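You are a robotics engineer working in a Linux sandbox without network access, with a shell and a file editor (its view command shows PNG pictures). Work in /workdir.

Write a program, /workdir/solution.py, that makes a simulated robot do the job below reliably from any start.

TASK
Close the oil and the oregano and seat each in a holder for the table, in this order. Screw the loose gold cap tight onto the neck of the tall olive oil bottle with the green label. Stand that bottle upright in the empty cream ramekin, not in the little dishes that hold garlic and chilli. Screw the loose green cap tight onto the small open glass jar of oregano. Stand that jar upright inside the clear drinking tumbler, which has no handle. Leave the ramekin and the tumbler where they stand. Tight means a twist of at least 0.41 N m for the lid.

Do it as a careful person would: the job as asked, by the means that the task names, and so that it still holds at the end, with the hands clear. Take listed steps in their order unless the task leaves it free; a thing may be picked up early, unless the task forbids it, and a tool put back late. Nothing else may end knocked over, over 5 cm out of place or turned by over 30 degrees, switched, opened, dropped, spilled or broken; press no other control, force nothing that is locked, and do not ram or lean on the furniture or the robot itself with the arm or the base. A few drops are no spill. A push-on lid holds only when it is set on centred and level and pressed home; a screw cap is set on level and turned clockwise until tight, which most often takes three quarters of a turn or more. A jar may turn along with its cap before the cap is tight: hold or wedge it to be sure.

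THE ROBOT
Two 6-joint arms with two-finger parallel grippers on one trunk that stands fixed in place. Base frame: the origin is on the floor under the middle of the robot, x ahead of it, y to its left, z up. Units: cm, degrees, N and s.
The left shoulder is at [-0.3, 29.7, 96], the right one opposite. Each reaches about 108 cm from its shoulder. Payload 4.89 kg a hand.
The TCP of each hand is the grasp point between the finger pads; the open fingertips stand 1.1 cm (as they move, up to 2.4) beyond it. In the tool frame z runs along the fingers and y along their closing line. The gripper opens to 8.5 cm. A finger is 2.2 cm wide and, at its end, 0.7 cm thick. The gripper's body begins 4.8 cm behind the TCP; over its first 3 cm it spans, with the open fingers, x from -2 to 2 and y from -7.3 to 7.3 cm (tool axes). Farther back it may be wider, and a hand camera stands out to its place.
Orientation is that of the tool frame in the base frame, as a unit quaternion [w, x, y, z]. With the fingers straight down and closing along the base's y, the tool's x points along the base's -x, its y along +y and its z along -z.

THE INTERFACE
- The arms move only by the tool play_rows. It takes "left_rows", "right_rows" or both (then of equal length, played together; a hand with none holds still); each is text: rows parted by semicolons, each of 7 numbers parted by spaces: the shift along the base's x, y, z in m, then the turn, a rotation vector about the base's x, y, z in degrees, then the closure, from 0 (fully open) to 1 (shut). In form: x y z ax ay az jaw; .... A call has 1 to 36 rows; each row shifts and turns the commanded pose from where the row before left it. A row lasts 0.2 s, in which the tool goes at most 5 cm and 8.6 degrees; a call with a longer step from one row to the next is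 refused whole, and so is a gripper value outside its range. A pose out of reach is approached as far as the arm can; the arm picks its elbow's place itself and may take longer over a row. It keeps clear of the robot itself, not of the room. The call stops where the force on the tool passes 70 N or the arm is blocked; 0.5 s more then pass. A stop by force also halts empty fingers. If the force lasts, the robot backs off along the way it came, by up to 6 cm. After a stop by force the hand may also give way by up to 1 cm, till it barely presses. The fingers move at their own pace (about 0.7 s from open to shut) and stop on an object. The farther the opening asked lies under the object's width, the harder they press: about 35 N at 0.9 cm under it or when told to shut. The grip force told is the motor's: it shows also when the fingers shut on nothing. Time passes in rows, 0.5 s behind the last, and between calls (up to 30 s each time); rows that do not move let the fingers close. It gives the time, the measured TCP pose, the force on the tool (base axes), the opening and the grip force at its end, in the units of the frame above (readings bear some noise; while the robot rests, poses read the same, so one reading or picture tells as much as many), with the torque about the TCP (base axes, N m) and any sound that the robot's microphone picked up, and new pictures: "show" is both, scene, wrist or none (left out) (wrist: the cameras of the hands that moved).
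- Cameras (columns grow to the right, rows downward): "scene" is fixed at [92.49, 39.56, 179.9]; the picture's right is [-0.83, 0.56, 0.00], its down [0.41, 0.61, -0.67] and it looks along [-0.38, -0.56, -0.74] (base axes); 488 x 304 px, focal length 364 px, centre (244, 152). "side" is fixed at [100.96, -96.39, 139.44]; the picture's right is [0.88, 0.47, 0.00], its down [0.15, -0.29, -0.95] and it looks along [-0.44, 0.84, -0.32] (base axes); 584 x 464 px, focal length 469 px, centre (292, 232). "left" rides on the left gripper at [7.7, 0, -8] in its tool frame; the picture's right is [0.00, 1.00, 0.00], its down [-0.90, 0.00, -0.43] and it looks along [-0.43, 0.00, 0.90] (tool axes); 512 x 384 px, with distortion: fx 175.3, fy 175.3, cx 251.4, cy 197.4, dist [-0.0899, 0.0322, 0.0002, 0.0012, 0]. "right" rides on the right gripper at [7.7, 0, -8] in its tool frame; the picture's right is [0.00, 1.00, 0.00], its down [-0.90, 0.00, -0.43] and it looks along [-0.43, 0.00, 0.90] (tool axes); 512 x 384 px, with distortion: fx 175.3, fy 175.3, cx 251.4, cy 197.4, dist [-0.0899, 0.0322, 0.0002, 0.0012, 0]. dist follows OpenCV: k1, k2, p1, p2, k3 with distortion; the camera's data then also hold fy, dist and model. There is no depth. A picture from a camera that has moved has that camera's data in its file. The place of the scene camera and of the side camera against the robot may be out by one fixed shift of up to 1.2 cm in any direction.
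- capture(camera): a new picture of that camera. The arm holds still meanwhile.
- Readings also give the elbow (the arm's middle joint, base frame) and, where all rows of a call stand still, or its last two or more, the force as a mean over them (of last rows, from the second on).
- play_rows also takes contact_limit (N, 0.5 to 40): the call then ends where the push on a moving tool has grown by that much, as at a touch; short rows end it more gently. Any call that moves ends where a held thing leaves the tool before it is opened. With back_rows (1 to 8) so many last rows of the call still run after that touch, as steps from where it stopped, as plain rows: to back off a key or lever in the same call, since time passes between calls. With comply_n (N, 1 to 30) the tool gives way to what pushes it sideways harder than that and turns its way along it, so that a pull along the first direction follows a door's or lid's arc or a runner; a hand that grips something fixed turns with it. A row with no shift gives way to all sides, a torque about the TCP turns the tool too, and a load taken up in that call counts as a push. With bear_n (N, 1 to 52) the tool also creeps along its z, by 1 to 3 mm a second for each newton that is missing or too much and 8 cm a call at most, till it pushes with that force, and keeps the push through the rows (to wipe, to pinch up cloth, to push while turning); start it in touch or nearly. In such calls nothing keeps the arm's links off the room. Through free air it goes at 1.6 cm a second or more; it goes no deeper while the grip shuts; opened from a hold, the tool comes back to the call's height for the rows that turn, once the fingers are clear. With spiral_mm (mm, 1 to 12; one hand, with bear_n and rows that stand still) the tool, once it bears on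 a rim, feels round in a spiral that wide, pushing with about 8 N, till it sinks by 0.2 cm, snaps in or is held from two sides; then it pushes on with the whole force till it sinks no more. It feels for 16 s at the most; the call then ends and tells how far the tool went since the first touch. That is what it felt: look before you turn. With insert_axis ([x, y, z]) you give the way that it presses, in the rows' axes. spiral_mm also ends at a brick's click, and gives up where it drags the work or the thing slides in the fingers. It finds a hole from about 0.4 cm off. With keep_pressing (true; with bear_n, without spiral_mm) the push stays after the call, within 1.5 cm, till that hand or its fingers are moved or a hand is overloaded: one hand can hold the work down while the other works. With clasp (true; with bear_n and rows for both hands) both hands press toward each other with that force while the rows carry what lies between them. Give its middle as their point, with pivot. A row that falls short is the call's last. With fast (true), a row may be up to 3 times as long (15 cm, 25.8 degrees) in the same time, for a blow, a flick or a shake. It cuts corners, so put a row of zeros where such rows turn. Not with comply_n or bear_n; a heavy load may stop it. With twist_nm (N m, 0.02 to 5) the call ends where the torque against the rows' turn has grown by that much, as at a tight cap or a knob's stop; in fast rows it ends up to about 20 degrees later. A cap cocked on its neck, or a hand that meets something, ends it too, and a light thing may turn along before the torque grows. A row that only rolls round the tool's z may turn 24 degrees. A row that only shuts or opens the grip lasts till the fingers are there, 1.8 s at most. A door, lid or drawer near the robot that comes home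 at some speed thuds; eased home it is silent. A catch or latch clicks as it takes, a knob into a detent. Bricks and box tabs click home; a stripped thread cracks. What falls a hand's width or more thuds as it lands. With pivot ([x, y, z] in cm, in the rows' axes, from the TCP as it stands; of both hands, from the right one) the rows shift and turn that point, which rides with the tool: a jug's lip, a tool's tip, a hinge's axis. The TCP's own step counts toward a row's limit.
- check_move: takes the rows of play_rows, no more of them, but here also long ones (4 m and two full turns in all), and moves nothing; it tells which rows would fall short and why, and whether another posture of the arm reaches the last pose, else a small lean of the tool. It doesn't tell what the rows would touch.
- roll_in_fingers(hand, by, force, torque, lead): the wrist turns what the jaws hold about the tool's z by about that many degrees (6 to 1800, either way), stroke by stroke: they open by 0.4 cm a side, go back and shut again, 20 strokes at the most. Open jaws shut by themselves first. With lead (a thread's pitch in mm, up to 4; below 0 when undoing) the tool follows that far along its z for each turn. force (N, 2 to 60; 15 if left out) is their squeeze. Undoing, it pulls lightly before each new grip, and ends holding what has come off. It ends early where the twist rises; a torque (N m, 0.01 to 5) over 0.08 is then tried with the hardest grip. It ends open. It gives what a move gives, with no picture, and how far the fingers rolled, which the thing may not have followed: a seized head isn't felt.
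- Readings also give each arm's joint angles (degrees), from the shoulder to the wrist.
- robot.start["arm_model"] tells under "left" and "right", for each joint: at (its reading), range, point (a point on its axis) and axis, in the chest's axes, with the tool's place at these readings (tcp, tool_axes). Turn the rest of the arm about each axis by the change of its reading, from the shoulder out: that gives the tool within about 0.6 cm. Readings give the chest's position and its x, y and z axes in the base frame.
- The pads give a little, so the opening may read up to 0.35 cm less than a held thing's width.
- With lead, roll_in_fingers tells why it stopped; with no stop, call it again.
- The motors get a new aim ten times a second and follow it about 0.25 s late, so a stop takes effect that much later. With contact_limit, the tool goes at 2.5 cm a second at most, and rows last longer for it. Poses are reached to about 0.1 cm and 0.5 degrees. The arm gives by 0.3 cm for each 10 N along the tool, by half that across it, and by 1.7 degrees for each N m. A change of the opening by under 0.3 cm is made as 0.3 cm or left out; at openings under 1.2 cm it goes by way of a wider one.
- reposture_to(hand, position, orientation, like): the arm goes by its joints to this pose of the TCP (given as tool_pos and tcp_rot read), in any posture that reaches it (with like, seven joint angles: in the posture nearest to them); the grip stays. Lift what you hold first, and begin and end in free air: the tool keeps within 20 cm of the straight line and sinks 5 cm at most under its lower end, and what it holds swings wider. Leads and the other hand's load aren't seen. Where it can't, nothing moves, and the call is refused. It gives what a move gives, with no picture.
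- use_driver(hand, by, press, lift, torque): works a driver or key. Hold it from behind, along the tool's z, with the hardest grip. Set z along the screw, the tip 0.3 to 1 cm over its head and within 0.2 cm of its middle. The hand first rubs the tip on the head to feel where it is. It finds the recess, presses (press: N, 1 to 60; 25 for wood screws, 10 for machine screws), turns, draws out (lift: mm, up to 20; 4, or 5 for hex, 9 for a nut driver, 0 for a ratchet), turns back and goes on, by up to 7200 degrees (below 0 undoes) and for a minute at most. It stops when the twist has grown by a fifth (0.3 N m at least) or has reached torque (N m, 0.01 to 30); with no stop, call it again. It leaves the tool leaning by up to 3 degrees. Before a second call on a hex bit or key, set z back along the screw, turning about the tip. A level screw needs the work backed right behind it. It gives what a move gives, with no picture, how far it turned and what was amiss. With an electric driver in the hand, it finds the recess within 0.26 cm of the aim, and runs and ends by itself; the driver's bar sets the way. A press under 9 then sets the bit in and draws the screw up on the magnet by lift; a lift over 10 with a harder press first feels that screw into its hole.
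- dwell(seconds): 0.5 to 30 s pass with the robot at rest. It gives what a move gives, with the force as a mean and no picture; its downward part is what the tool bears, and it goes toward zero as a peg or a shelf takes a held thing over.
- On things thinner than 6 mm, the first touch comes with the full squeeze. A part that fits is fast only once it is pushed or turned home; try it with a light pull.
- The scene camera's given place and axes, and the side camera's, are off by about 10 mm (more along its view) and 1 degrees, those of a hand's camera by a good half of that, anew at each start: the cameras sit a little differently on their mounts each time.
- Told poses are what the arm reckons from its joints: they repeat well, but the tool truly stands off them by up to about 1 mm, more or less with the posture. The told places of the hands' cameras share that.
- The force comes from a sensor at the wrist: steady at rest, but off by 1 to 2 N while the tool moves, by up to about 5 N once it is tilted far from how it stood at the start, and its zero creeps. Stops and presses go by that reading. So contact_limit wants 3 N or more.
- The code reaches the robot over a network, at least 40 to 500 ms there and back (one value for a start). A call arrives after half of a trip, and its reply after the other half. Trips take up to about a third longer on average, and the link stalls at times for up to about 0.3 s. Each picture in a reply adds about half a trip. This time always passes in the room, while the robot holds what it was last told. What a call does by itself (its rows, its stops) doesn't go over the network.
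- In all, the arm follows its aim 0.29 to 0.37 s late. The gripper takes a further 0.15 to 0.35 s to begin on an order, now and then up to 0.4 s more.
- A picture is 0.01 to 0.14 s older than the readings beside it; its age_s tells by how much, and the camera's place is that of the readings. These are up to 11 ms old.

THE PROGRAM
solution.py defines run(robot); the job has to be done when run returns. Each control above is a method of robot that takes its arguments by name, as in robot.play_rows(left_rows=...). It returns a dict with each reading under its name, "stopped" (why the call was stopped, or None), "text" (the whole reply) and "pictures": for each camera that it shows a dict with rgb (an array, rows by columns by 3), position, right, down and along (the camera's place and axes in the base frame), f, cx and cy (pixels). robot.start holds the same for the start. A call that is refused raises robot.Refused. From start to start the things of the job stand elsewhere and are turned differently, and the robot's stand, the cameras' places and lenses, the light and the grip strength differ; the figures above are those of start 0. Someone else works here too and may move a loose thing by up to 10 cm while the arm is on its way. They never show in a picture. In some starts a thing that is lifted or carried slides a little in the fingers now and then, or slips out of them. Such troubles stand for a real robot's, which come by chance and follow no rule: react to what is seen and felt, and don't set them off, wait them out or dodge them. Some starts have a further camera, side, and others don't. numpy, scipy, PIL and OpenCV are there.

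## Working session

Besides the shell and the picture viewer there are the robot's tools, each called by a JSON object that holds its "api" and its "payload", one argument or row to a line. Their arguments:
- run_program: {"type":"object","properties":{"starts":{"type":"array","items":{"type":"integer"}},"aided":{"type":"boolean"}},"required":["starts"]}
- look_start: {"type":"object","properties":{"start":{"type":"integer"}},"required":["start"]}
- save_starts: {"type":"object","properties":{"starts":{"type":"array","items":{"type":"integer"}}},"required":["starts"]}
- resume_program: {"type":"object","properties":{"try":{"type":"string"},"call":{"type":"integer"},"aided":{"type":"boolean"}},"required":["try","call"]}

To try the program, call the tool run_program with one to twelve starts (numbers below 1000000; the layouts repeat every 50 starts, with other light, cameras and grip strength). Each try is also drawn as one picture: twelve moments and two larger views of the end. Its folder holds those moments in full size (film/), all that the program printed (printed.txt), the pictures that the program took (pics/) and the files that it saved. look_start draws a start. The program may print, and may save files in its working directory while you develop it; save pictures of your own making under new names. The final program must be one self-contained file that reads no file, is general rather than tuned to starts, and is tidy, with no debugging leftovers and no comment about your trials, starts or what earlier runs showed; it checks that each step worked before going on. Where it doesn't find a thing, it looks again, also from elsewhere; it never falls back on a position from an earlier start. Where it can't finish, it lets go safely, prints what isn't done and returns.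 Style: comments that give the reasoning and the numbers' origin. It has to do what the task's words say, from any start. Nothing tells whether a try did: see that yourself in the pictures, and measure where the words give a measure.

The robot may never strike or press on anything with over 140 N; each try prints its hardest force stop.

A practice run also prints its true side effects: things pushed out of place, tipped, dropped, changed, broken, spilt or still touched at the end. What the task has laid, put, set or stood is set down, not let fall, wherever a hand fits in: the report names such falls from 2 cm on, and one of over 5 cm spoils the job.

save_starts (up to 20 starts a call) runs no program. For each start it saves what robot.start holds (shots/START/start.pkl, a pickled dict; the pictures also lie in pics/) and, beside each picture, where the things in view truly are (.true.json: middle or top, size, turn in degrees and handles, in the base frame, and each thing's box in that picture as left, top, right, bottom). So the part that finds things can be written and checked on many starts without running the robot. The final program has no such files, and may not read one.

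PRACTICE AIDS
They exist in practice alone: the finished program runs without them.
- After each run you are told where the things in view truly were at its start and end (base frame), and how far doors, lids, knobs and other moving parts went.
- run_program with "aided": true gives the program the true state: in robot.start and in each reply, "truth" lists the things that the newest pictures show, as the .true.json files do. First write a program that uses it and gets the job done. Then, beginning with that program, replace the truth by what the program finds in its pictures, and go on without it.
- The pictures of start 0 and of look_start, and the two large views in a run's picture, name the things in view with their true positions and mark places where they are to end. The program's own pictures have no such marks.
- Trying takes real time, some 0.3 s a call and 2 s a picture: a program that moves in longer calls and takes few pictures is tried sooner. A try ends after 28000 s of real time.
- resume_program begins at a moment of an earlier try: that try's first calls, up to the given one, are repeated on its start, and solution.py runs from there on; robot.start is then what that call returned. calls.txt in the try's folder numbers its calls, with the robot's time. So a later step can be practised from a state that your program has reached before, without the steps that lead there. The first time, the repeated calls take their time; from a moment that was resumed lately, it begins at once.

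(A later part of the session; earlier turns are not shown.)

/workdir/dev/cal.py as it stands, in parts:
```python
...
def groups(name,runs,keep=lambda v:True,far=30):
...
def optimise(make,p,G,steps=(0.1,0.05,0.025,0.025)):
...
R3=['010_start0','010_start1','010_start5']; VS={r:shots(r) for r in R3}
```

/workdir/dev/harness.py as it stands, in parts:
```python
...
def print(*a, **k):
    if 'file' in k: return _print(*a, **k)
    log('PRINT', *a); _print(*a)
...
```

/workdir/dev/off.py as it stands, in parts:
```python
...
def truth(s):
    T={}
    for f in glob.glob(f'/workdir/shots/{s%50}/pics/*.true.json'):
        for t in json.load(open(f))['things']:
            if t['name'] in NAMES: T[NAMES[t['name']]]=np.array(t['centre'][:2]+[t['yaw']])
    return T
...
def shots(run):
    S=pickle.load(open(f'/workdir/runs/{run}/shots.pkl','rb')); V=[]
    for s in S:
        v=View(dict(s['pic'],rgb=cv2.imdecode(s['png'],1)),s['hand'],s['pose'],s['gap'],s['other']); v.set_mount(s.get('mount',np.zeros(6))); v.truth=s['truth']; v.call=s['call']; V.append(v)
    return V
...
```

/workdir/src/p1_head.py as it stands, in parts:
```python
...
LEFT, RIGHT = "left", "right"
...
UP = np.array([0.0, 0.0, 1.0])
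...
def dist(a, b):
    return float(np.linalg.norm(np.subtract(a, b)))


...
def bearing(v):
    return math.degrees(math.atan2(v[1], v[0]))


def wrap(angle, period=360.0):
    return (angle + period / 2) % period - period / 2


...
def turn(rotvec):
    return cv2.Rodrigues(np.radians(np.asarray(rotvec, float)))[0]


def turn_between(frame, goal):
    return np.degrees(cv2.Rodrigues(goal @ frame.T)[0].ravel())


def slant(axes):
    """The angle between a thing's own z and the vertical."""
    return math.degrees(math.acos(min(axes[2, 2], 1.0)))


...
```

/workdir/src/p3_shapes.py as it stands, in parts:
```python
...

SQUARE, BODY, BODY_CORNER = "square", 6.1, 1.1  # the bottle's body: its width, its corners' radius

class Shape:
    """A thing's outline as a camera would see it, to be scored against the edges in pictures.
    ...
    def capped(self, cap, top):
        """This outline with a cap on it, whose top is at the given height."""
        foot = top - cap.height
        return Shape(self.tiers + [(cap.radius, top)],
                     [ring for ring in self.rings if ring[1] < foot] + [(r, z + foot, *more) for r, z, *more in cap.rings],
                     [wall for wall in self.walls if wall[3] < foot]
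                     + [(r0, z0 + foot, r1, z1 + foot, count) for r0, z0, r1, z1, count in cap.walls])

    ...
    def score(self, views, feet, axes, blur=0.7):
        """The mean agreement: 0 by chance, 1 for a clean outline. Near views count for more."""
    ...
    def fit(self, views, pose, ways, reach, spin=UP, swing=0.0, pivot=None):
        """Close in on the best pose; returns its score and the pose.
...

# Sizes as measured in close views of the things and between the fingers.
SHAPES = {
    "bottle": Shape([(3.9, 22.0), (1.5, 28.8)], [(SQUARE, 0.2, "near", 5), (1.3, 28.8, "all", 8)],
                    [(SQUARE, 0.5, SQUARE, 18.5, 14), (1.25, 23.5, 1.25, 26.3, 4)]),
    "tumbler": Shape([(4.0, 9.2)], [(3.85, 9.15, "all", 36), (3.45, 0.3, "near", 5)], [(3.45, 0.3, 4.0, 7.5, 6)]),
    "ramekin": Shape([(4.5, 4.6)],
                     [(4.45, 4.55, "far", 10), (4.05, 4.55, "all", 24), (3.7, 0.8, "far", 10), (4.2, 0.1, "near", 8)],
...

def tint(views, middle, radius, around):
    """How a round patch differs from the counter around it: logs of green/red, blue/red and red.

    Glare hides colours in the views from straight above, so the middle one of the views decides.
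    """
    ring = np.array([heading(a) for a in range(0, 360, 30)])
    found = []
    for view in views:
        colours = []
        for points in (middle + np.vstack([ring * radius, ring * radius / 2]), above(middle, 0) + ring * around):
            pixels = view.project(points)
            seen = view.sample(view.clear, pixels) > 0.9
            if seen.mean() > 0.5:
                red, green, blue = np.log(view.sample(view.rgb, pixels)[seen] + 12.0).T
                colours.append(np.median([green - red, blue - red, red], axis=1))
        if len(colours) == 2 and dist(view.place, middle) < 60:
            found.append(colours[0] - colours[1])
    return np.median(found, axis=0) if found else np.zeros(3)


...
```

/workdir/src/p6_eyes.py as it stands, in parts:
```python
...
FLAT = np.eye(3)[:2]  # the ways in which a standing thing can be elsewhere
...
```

View /workdir/v/b.png

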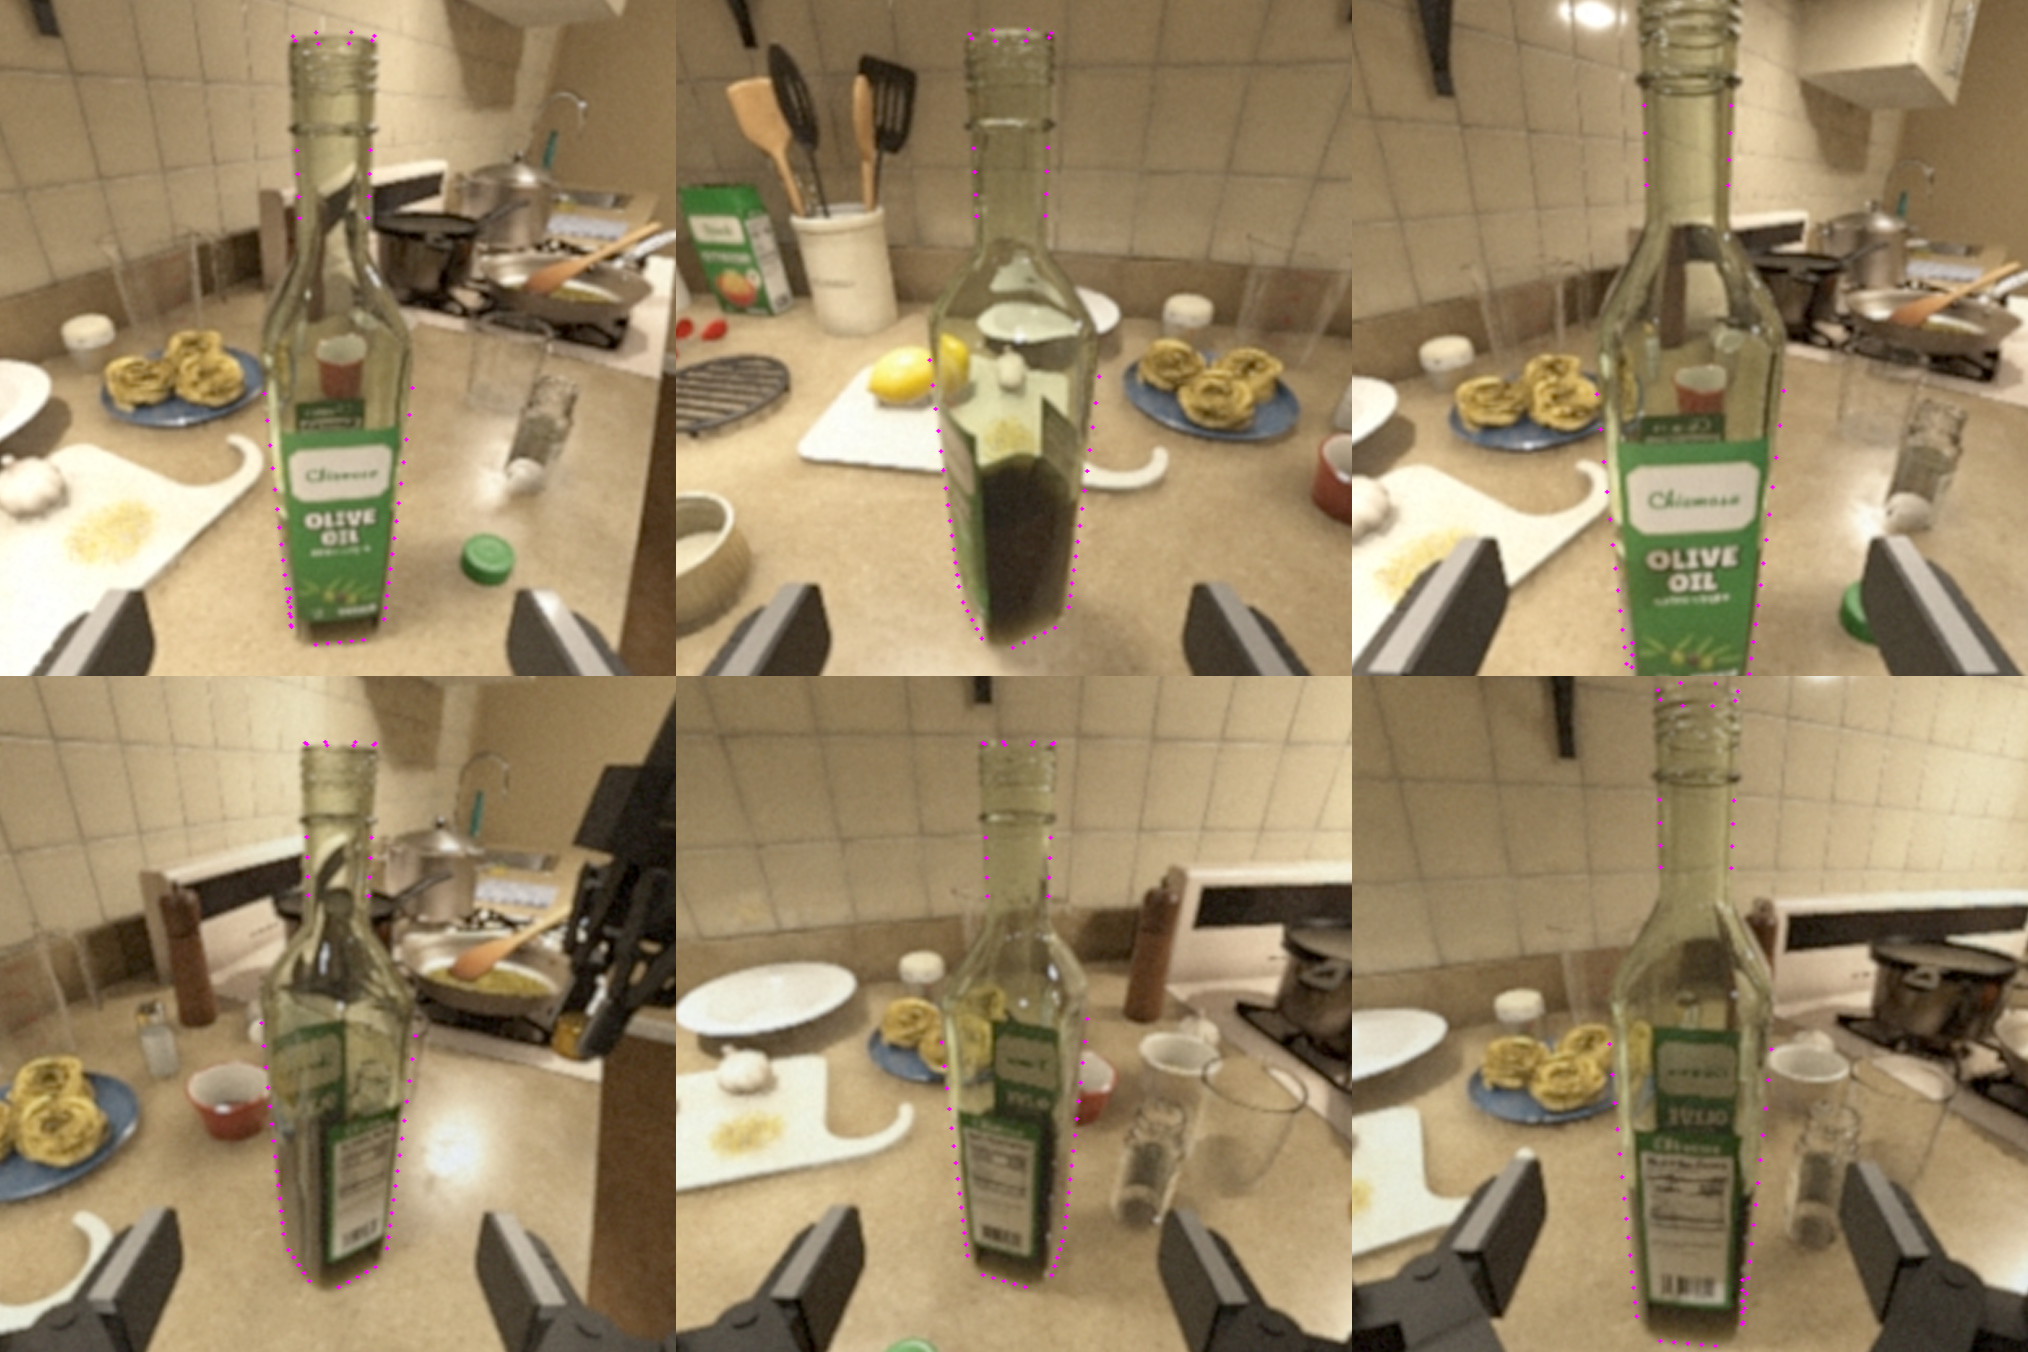

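```bash
cd /workdir/dev; cat > cal2.py <<'EOF'
from cal import *
def mk(body,corner,zf,rm,zm,rb,zb,rn,s0,z0,s1,z1,rt):
    off.BODY,off.BODY_CORNER=body,corner
    return Shape([(3.9, 22.0), (1.5, 28.8)], [(SQUARE, zf, "near", 5), (rm, zm, "all", 8),(rb,zb,'near',4)],
                    [(SQUARE, 0.8, SQUARE, 18.5, 12),(s0,z0,s1,z1,2), (rn, 23.5, rn, 26.3, 4)])
G=groups('bottle',R3,lambda v:('gold cap' not in v.truth or dist(v.truth['gold cap']['centre'][:2],v.truth['bottle']['centre'][:2])>3) and v.gap>6.5,32)
p=optimise(mk,dict(body=6.0,corner=1.3,zf=0.5,rm=1.3,zm=28.8,rb=1.4,zb=26.7,rn=1.25,s0=2.8,z0=20.3,s1=1.6,z1=22.3,rt=1.35),G)
for name,sh in (('old',None),('new',1)):
    if sh: sh=mk(**p)
    else: off.BODY,off.BODY_CORNER=6.1,1.1; sh=SHAPES['bottle']
    for vs,pose in G:
        t=vs[0].truth['bottle']
        s,q=sh.fit(vs,(pose[0]+[.1,-.1,0],turn(UP*5)@pose[1]),FLAT,0.6,swing=20)
        print(name,len(vs),round(s,2),q[0][:2]-t['centre'][:2],round(wrap(bearing(q[1][:,0])-t['yaw'],90),1))
EOF
python cal2.py
```

```text
start 0.667 6 23
0.1 0.725 {'body': 5.8, 'corner': 1.2, 'zf': 0.4, 'rm': 1.2, 'zm': 28.8, 'rb': 1.0, 'zb': 26.7, 'rn': 1.25, 's0': 2.9, 'z0': 20.4, 's1': 1.5, 'z1': 22.3, 'rt': 1.35}
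0.05 0.731 {'body': 5.8, 'corner': 1.2, 'zf': 0.45, 'rm': 1.2, 'zm': 28.8, 'rb': 0.8, 'zb': 26.7, 'rn': 1.25, 's0': 2.85, 'z0': 20.4, 's1': 1.55, 'z1': 22.3, 'rt': 1.35}
0.025 0.732 {'body': 5.8, 'corner': 1.2, 'zf': 0.45, 'rm': 1.2, 'zm': 28.8, 'rb': 0.825, 'zb': 26.725, 'rn': 1.25, 's0': 2.825, 'z0': 20.425, 's1': 1.55, 'z1': 22.325, 'rt': 1.35}
0.025 0.733 {'body': 5.8, 'corner': 1.2, 'zf': 0.45, 'rm': 1.2, 'zm': 28.8, 'rb': 0.825, 'zb': 26.725, 'rn': 1.25, 's0': 2.8, 'z0': 20.475, 's1': 1.525, 'z1': 22.325, 'rt': 1.35}
offsets [0.06 0.1 ]
old 5 0.79 [-0.   -0.33] 5.0
old 3 0.58 [-0.15 -0.15] 0.3
old 3 0.75 [ 0.03 -0.03] 1.3
old 3 0.67 [ 0.08 -0.05] 1.7
old 3 0.67 [0.05 0.05] 0.7
old 6 0.72 [0.05 0.  ] 1.7
new 5 0.85 [-0.03 -0.3 ] 5.0
new 3 0.67 [-0.15 -0.1 ] 7.0
new 3 0.78 [ 0.05 -0.03] 4.3
new 3 0.7 [-0.08  0.1 ] 3.7
new 3 0.69 [-0.1   0.13] 2.7
new 6 0.74 [0.03 0.03] 3.7
```

```bash
cd /workdir; python - <<'EOF'
import re
p='src/p3_shapes.py'; s=open(p).read()
s=s.replace('"square", 6.1, 1.1','"square", 5.9, 1.2')
a=s.index('# Sizes as measured'); b=s.index('def tint')
s=s[:a]+'''# Sizes as measured between the fingers; rings and walls as they best match close pictures.
SHAPES = {
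    "bottle": Shape([(3.9, 22.0), (1.5, 28.8)],
                    [(SQUARE, 0.45, "near", 5), (1.3, 26.7, "near", 3), (1.25, 28.8, "all", 8)],
                    [(SQUARE, 0.8, SQUARE, 18.5, 12), (2.8, 20.45, 1.55, 22.3, 2), (1.25, 23.5, 1.25, 26.3, 4)]),
    "tumbler": Shape([(4.0, 9.2)], [(3.85, 9.15, "all", 36), (3.35, 0.0, "near", 5)], [(3.35, 0.3, 3.9, 7.5, 6)]),
    "ramekin": Shape([(4.5, 4.6)],
                     [(4.35, 4.5, "all", 20), (4.0, 4.6, "all", 16), (3.6, 1.0, "far", 8), (4.2, 0.1, "near", 8)],
                     [(4.15, 0.5, 4.4, 4.2, 3)]),
    "green cap": Shape([(1.95, 1.8)], [(1.8, 1.75, "all", 16), (1.95, 0.1, "near", 8)], [(1.95, 0.3, 1.95, 1.5, 2)]),
    "gold cap": Shape([(1.65, 2.0)], [(1.52, 1.95, "all", 16), (1.52, 0.0, "near", 8)], [(1.6, 0.3, 1.6, 1.7, 2)]),
    "jar": Shape([(2.15, 10.0)],
                 [(1.65, 10.0, "far", 8), (1.48, 10.0, "near", 5), (2.1, 0.4, "near", 6), (2.05, 5.55, "near", 3)],
                 [(2.1, 0.3, 2.1, 7.5, 10), (1.85, 8.4, 1.72, 9.8, 2)]),
}
# The necks alone, for setting a cap on to within 0.1.
MOUTHS = {
    "bottle": Shape([(1.5, 28.8)], [(1.25, 28.8, "all", 16), (1.3, 26.7, "near", 3)], [(1.25, 23.5, 1.25, 26.3, 4)]),
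    "jar": Shape([(1.8, 10.0)], [(1.65, 10.0, "far", 8), (1.48, 10.0, "near", 8)],
                 [(2.1, 5.0, 2.1, 7.5, 3), (1.85, 8.4, 1.72, 9.8, 2)]),
}


'''+s[b:]
open(p,'w').write(s)
EOF
head -30 dev/t3.py dev/t4.py dev/t5.py dev/t7.py | cut -c1-200
cat > dev/a5.py <<'EOF'
from off import *
R3=['010_start0','010_start1','010_start5']
for r in R3:
  V=shots(r)
  for i,v in enumerate(V):
    for n,hand,w,h in (('gold cap',RIGHT,3.22,1.1),('green cap',RIGHT,3.92,1.1),('jar',RIGHT,3.89,9.7),('bottle',LEFT,6.25,15.5),('jar',LEFT,4.27,6.3)):
        t=v.truth.get(n)
        if not t or v.hand!=hand or abs(v.gap-w)>0.2: continue
        sh=SHAPES[n]; F=v.pose[1]
        c=np.array(t['centre'])
        if dist(c+UP*(h-sh.height/2),v.pose[0])>4: continue
        if t['tilt']>1 and hand==LEFT: continue
        A=np.eye(3) if hand==LEFT else F@np.diag([-1,1,-1.])
        if t['tilt']>1 and abs(slant(A)-t['tilt'])>2: continue
        if n=='bottle': A=turn(UP*bearing(F[:,1]))
        foot=c-A[:,2]*sh.height/2; foot=foot+F[:,1]*(F[:,1]@(v.pose[0]-foot-A[:,2]*h))
        cap={'bottle':'gold cap','jar':'green cap'}.get(n)
        if cap in v.truth and dist(v.truth[cap]['centre'][:2],c[:2])<5 and abs(v.truth[cap]['centre'][2]-c[2]-sh.height/2+.6)<1: sh=sh.capped(SHAPES[cap],sh.height+.35)
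        out=f'{r[-1]}:{i} {n} {hand} true {sh.score([v],foot,A)[0]:.2f}'
        s,q=sh.fit([v],(foot,A),F.T[[0,2]],1.4); out+=f' | 2dof {s:.2f} {((q[0]-foot)@F)[[0,2]]}'
        s,q=sh.fit([v],(foot,A),[UP],1.6); out+=f' | z {s:.2f} {(q[0]-foot)[2]:.2f}'
        s,q=sh.fit([v],(foot,A),F.T[[0,2]],1.4,F[:,1],16,foot+A[:,2]*h); out+=f' | 3dof {s:.2f} {turn_between(A,q[1])@F[:,1]:.0f}'
        out+=' | if slid '+' '.join(f'{sh.score([v],foot+UP*d,A)[0]:.2f}' for d in (.3,.6,1,1.5))
        print(out)
EOF
cd dev; python a5.py
```

```text
==> dev/t3.py <==
exec(open('/workdir/dev/off.py').read())
ims=[]
for r in RUNS[::2]:
    V=load(r)[:12];S=Speckle();t=time.time();S.start(V);old=pickle.load(open(r+'/mount.pkl','rb'))
    print(r[-8:],len(S.matches),round(time.time()-t,1),S.error[LEFT]-old[LEFT],S.error[RIGHT]-old[RIGHT])
    b=S.bare(V); im=cv2.applyColorMap(np.uint8(np.clip(b*600,0,255))[::-1,::-1],cv2.COLORMAP_JET)
    ims.append(lab(cv2.resize(im,None,fx=.75,fy=.75),r[-8:]))
cv2.imwrite('v/a.png',mont(ims,3))

==> dev/t4.py <==
exec(open('/workdir/dev/off.py').read())
for r in RUNS:
    s=int(r.split('start')[1]);V=load(r)[:12];S=Speckle();off=pickle.load(open(f'v/off{s}.pkl','rb'))
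    print(round(S.front_edge(V)-off[0],1),end=' ')
st=pickle.load(open('shots/0/start.pkl','rb'))
A={h:Arm(st,h) for h in (LEFT,RIGHT)}
t=time.time()
for p in ((46,36,133),(44,34,130),(48,32,132)):
  for f in (side_frame(0,25),side_frame(-20,25),side_frame(-20,10)):
    print(p,A[LEFT].solve((np.array(p,float),f)))
print(time.time()-t)
print(A[LEFT].solve((np.array([40,35,133.]),top_frame(0)),Arm.ABOVE),A[RIGHT].solve((np.array([40,-35,130.]),top_frame(0))))
# sphere overlay on side camera
im=st['pictures']['side'];rgb=im['rgb'][...,::-1].copy();rgb=cv2.resize(rgb,None,fx=2,fy=2)
ims=[]
for r,i,cam in (('007',10,'side'),):
    s=pickle.load(open(f'runs/{r}_start0/shots.pkl','rb'))[i];rgb=cv2.resize(s['rgb'][...,::-1],None,fx=2.4,fy=2.4)
    ax=np.array([s[k] for k in('right','down','along')])
    for h,pose,g in ((LEFT,(np.array([63.02,-5.76,95.35]),side_frame(-15,3)),4.3),(RIGHT,(np.array([65,-20,108.]),top_frame(0)),3.9)):
        q=A[h].solve(pose);print(q)
        for *c,rad in A[h].spheres(q,g):
            l=ax@(np.array(c)-s['position']);cv2.circle(rgb,(int(2.4*(s['cx']+s['f']*l[0]/l[2])),int(2.4*(s['cy']+s['f']*l[1]/l[2]))),int(2.4*s['f']*rad/l[2]),(0,255,0),1)
cv2.imwrite('v/a.png',rgb)

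==> dev/t5.py <==
exec(open('/workdir/dev/fake.py').read())
FAR=np.array([[0,0,500,1.]])
for s in offsets():
    rig=Rig(FakeRobot); L,edge,D=layout(s); things={n:Thing(n,rig) for n in SHAPES}
    for n in things: things[n].put(L[n])
    P=Planner(rig,things); P.edge=edge; P.dishes=D
    cap=things['gold cap']; b=things['bottle']
    def capm(leans=(0,)):
        g=P.gauge(RIGHT,[cap],5.8,FAR)
        return max(P.margin(RIGHT,[backed((cap.at(1.1+.02*l),top_frame(y,l)),1.5+d) for d in(0,8)],g,0.0) for y in range(-90,121,30) for l in leans)
    line=f'{s:2d} edge {edge:.0f} cap-first {capm():.1f} {capm((0,15,25)):.1f}'
    home=b.pose; good=[];okA=[]
    for x in np.arange(edge+6,edge+24,3):
        for y in np.arange(-33,12,3):
            f=above([x,y],0)
            if min(dist(f,t.foot)-t.shape.radius-3.9 for t in things.values() if t is not b)<2: continue
            b.put((f,np.eye(3)))
            if P.margin(RIGHT,[(b.at(h),top_frame(20)) for h in (29,35)],P.gauge(RIGHT,[b],5,FAR),0)<1.5: continue
            if max(P.margin(LEFT,[backed((b.at(15.5),side_frame(yy,4)),d) for d in (0,10)],P.gauge(LEFT,[b],8.5,FAR),0.5) for yy in (-40,-20,0))<1.5: continue
            okA.append((dist(f,home[0]),x,y))
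            if capm()>=1.5: good.append((dist(f,home[0]),x,y))
    print(line,'A',len(okA),np.round(min(okA)) if okA else None,'B',len(good),np.round(min(good)) if good else None,flush=True)

==> dev/t7.py <==
exec(open('/workdir/dev/fake.py').read())
sim=Sim(); job=Job(sim); sim.job=job; L,edge,D=layout(0); job.planner.edge=edge
jar=job.things['jar']; jar.put((above([66,-10],0),np.eye(3))); A=job.rig.arms
hold=job.planner.grasps(jar,LEFT)[0]; print(hold[0],bearing(hold[1][:,2]))
H=A[LEFT].spheres(A[LEFT].solve(hold),4.3)
for pose in sorted(job.screwing_poses(jar),key=lambda p:bearing(-p[1][:,0])):
    q=A[RIGHT].solve(pose)
    if q is None: continue
    S=A[RIGHT].spheres(q,5.5); d=np.linalg.norm(S[:,None,:3]-H[:,:3],axis=2)-S[:,3:]-H[:,3]
    d2=d.copy(); d2[:,[0,1,2,5,6,7]]=99
    print(round(bearing(-pose[1][:,0])),q[5].round(),d.min().round(2),np.unravel_index(d.argmin(),d.shape),d2.min().round(2),np.unravel_index(d2.argmin(),d.shape))
0:17 bottle left true 0.42 | 2dof 0.59 [-0.26  0.39] | z 0.53 -0.40 | 3dof 0.70 3 | if slid 0.34 0.22 0.12 0.16
0:18 bottle left true 0.42 | 2dof 0.78 [-0.21  0.82] | z 0.62 -0.48 | 3dof 0.83 3 | if slid 0.41 0.21 0.16 0.19
0:22 gold cap right true 0.77 | 2dof 0.78 [-0.09  0.1 ] | z 0.77 0.03 | 3dof 0.84 6 | if slid 0.51 0.22 0.21 0.24
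0:26 bottle left true 0.52 | 2dof 0.65 [-0.52 -0.1 ] | z 0.63 -0.46 | 3dof 0.80 7 | if slid 0.24 0.10 0.19 0.08
0:27 bottle left true 0.51 | 2dof 0.65 [-0.47 -0.02] | z 0.62 -0.46 | 3dof 0.79 8 | if slid 0.27 0.09 0.20 0.07
0:34 bottle left true 0.32 | 2dof 0.80 [-0.05  0.95] | z 0.67 -0.45 | 3dof 0.79 -2 | if slid 0.23 0.05 0.06 0.08
0:39 green cap right true 0.81 | 2dof 0.87 [ 0.21 -0.23] | z 0.84 0.11 | 3dof 0.90 6 | if slid 0.64 0.19 0.13 0.23
0:43 jar left true 0.70 | 2dof 0.76 [ 0.14 -0.09] | z 0.75 0.08 | 3dof 0.78 -2 | if slid 0.49 0.36 0.41 0.28
0:44 jar left true 0.70 | 2dof 0.75 [ 0.14 -0.09] | z 0.75 0.08 | 3dof 0.78 -2 | if slid 0.49 0.35 0.41 0.27
0:45 green cap right true 0.81 | 2dof 0.84 [-0.17  0.19] | z 0.82 0.03 | 3dof 0.85 -1 | if slid 0.36 -0.00 0.13 0.41
0:46 green cap right true 0.76 | 2dof 0.88 [-0.12  0.33] | z 0.87 -0.13 | 3dof 0.88 -1 | if slid 0.33 0.20 0.18 0.44
0:47 green cap right true 0.34 | 2dof 0.57 [1.66 0.16] | z 0.39 -0.06 | 3dof 0.70 10 | if slid 0.13 0.01 -0.11 0.16
1:15 bottle left true 0.56 | 2dof 0.78 [-0.28  0.09] | z 0.74 -0.32 | 3dof 0.78 -1 | if slid 0.56 0.25 0.40 0.34
1:16 bottle left true 0.52 | 2dof 0.65 [-0.32 -0.14] | z 0.60 -0.22 | 3dof 0.75 -10 | if slid 0.54 0.26 0.30 0.31
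1:20 gold cap right true 0.75 | 2dof 0.78 [-0.14  0.19] | z 0.75 0.00 | 3dof 0.86 6 | if slid 0.51 0.33 0.18 0.19
1:24 bottle left true 0.43 | 2dof 0.57 [-0.7  -0.37] | z 0.48 -0.51 | 3dof 0.67 3 | if slid 0.38 0.14 0.22 0.31
1:25 bottle left true 0.42 | 2dof 0.57 [-0.7  -0.37] | z 0.52 -0.35 | 3dof 0.68 2 | if slid 0.40 0.14 0.24 0.28
1:28 gold cap right true 0.79 | 2dof 0.79 [-0.16  0.25] | z 0.79 0.00 | 3dof 0.84 9 | if slid 0.45 0.31 0.08 0.10
1:32 bottle left true 0.36 | 2dof 0.46 [-0.28  0.61] | z 0.41 -0.38 | 3dof 0.53 -6 | if slid 0.29 0.16 0.17 0.20
1:35 bottle left true 0.41 | 2dof 0.48 [-0.3   0.09] | z 0.47 -0.53 | 3dof 0.49 -2 | if slid 0.31 0.17 0.19 0.23
1:36 bottle left true 0.38 | 2dof 0.44 [-0.63  0.09] | z 0.42 -0.35 | 3dof 0.48 3 | if slid 0.30 0.12 0.20 0.19
1:52 bottle left true 0.38 | 2dof 0.47 [-0.23  0.39] | z 0.39 -0.30 | 3dof 0.49 -3 | if slid 0.29 0.14 0.16 0.13
1:55 bottle left true 0.39 | 2dof 0.49 [-0.82  0.02] | z 0.48 -0.80 | 3dof 0.51 -6 | if slid 0.37 0.24 0.18 0.20
1:56 bottle left true 0.40 | 2dof 0.52 [-0.4  -0.05] | z 0.48 -0.38 | 3dof 0.52 0 | if slid 0.34 0.20 0.25 0.17
1:74 bottle left true 0.35 | 2dof 0.55 [-0.38  0.73] | z 0.48 -0.48 | 3dof 0.58 -6 | if slid 0.29 0.13 0.28 0.13
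1:77 bottle left true 0.42 | 2dof 0.52 [-0.56  0.07] | z 0.52 -0.56 | 3dof 0.65 -10 | if slid 0.33 0.20 0.23 0.23
1:80 bottle left true 0.41 | 2dof 0.52 [-0.47  0.04] | z 0.52 -0.47 | 3dof 0.60 -9 | if slid 0.37 0.18 0.18 0.15
1:85 green cap right true 0.88 | 2dof 0.92 [ 0.16 -0.16] | z 0.88 0.13 | 3dof 0.94 6 | if slid 0.70 0.22 0.02 0.27
1:89 jar left true 0.64 | 2dof 0.64 [ 0.02 -0.03] | z 0.64 0.00 | 3dof 0.66 -2 | if slid 0.40 0.38 0.25 0.20
1:90 jar left true 0.65 | 2dof 0.65 [ 0.02 -0.03] | z 0.65 0.00 | 3dof 0.66 -1 | if slid 0.42 0.37 0.24 0.18
1:91 green cap right true 0.87 | 2dof 0.89 [ 0.21 -0.21] | z 0.87 -0.05 | 3dof 0.89 0 | if slid 0.55 0.15 0.24 0.38
1:92 green cap right true 0.90 | 2dof 0.94 [-0.44  0.8 ] | z 0.90 -0.05 | 3dof 0.94 5 | if slid 0.62 0.25 0.15 0.33
1:93 green cap right true 0.38 | 2dof 0.52 [ 0.09 -0.42] | z 0.51 0.29 | 3dof 0.53 5 | if slid 0.51 0.15 -0.03 0.08
1:100 green cap right true 0.85 | 2dof 0.88 [-0.07 -0.02] | z 0.88 0.13 | 3dof 0.93 4 | if slid 0.69 0.24 0.11 0.30
1:100 jar right true 0.78 | 2dof 0.79 [ 0.14 -0.17] | z 0.79 0.16 | 3dof 0.80 -1 | if slid 0.75 0.58 0.49 0.53
1:101 green cap right true 0.84 | 2dof 0.85 [ 0.05 -0.07] | z 0.85 0.03 | 3dof 0.92 -10 | if slid 0.77 0.53 0.25 0.14
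1:101 jar right true 0.73 | 2dof 0.73 [-0.02  0.05] | z 0.73 0.00 | 3dof 0.73 -1 | if slid 0.69 0.59 0.49 0.41
1:102 green cap right true 0.72 | 2dof 0.90 [-0.18 -0.1 ] | z 0.82 0.35 | 3dof 0.94 3 | if slid 0.82 0.71 0.57 0.33
1:102 jar right true 0.76 | 2dof 0.82 [ 0.   -0.27] | z 0.81 0.35 | 3dof 0.84 2 | if slid 0.80 0.76 0.70 0.58
1:103 green cap right true 0.79 | 2dof 0.91 [-0.09 -0.17] | z 0.83 0.40 | 3dof 0.93 3 | if slid 0.82 0.80 0.45 0.46
1:103 jar right true 0.81 | 2dof 0.85 [-0.07 -0.21] | z 0.82 0.38 | 3dof 0.86 1 | if slid 0.82 0.81 0.67 0.59
1:104 green cap right true 0.75 | 2dof 0.88 [-0.18 -0.14] | z 0.83 0.35 | 3dof 0.93 2 | if slid 0.82 0.78 0.52 0.43
1:104 jar right true 0.76 | 2dof 0.83 [-0.02 -0.33] | z 0.77 0.22 | 3dof 0.83 1 | if slid 0.77 0.74 0.60 0.46
5:15 bottle left true 0.64 | 2dof 0.72 [-0.02  0.07] | z 0.70 -0.24 | 3dof 0.76 4 | if slid 0.38 0.22 0.29 0.16
5:16 bottle left true 0.63 | 2dof 0.68 [ 0.   -0.14] | z 0.65 -0.08 | 3dof 0.70 5 | if slid 0.49 0.33 0.21 0.16
5:32 gold cap right true 0.86 | 2dof 0.88 [-0.18  0.27] | z 0.87 -0.03 | 3dof 0.92 9 | if slid 0.45 0.41 0.20 0.26
5:49 gold cap right true 0.81 | 2dof 0.83 [-0.16  0.13] | z 0.81 0.03 | 3dof 0.88 9 | if slid 0.48 0.46 0.22 0.13
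5:53 bottle left true 0.67 | 2dof 0.73 [-0.09  0.33] | z 0.72 -0.13 | 3dof 0.73 -1 | if slid 0.43 0.22 0.43 0.19
5:54 bottle left true 0.66 | 2dof 0.73 [0.07 0.02] | z 0.70 -0.13 | 3dof 0.73 0 | if slid 0.41 0.22 0.40 0.16
5:57 gold cap right true 0.51 | 2dof 0.83 [0.17 0.04] | z 0.80 -0.22 | 3dof 0.85 5 | if slid 0.26 0.11 0.08 0.19
```

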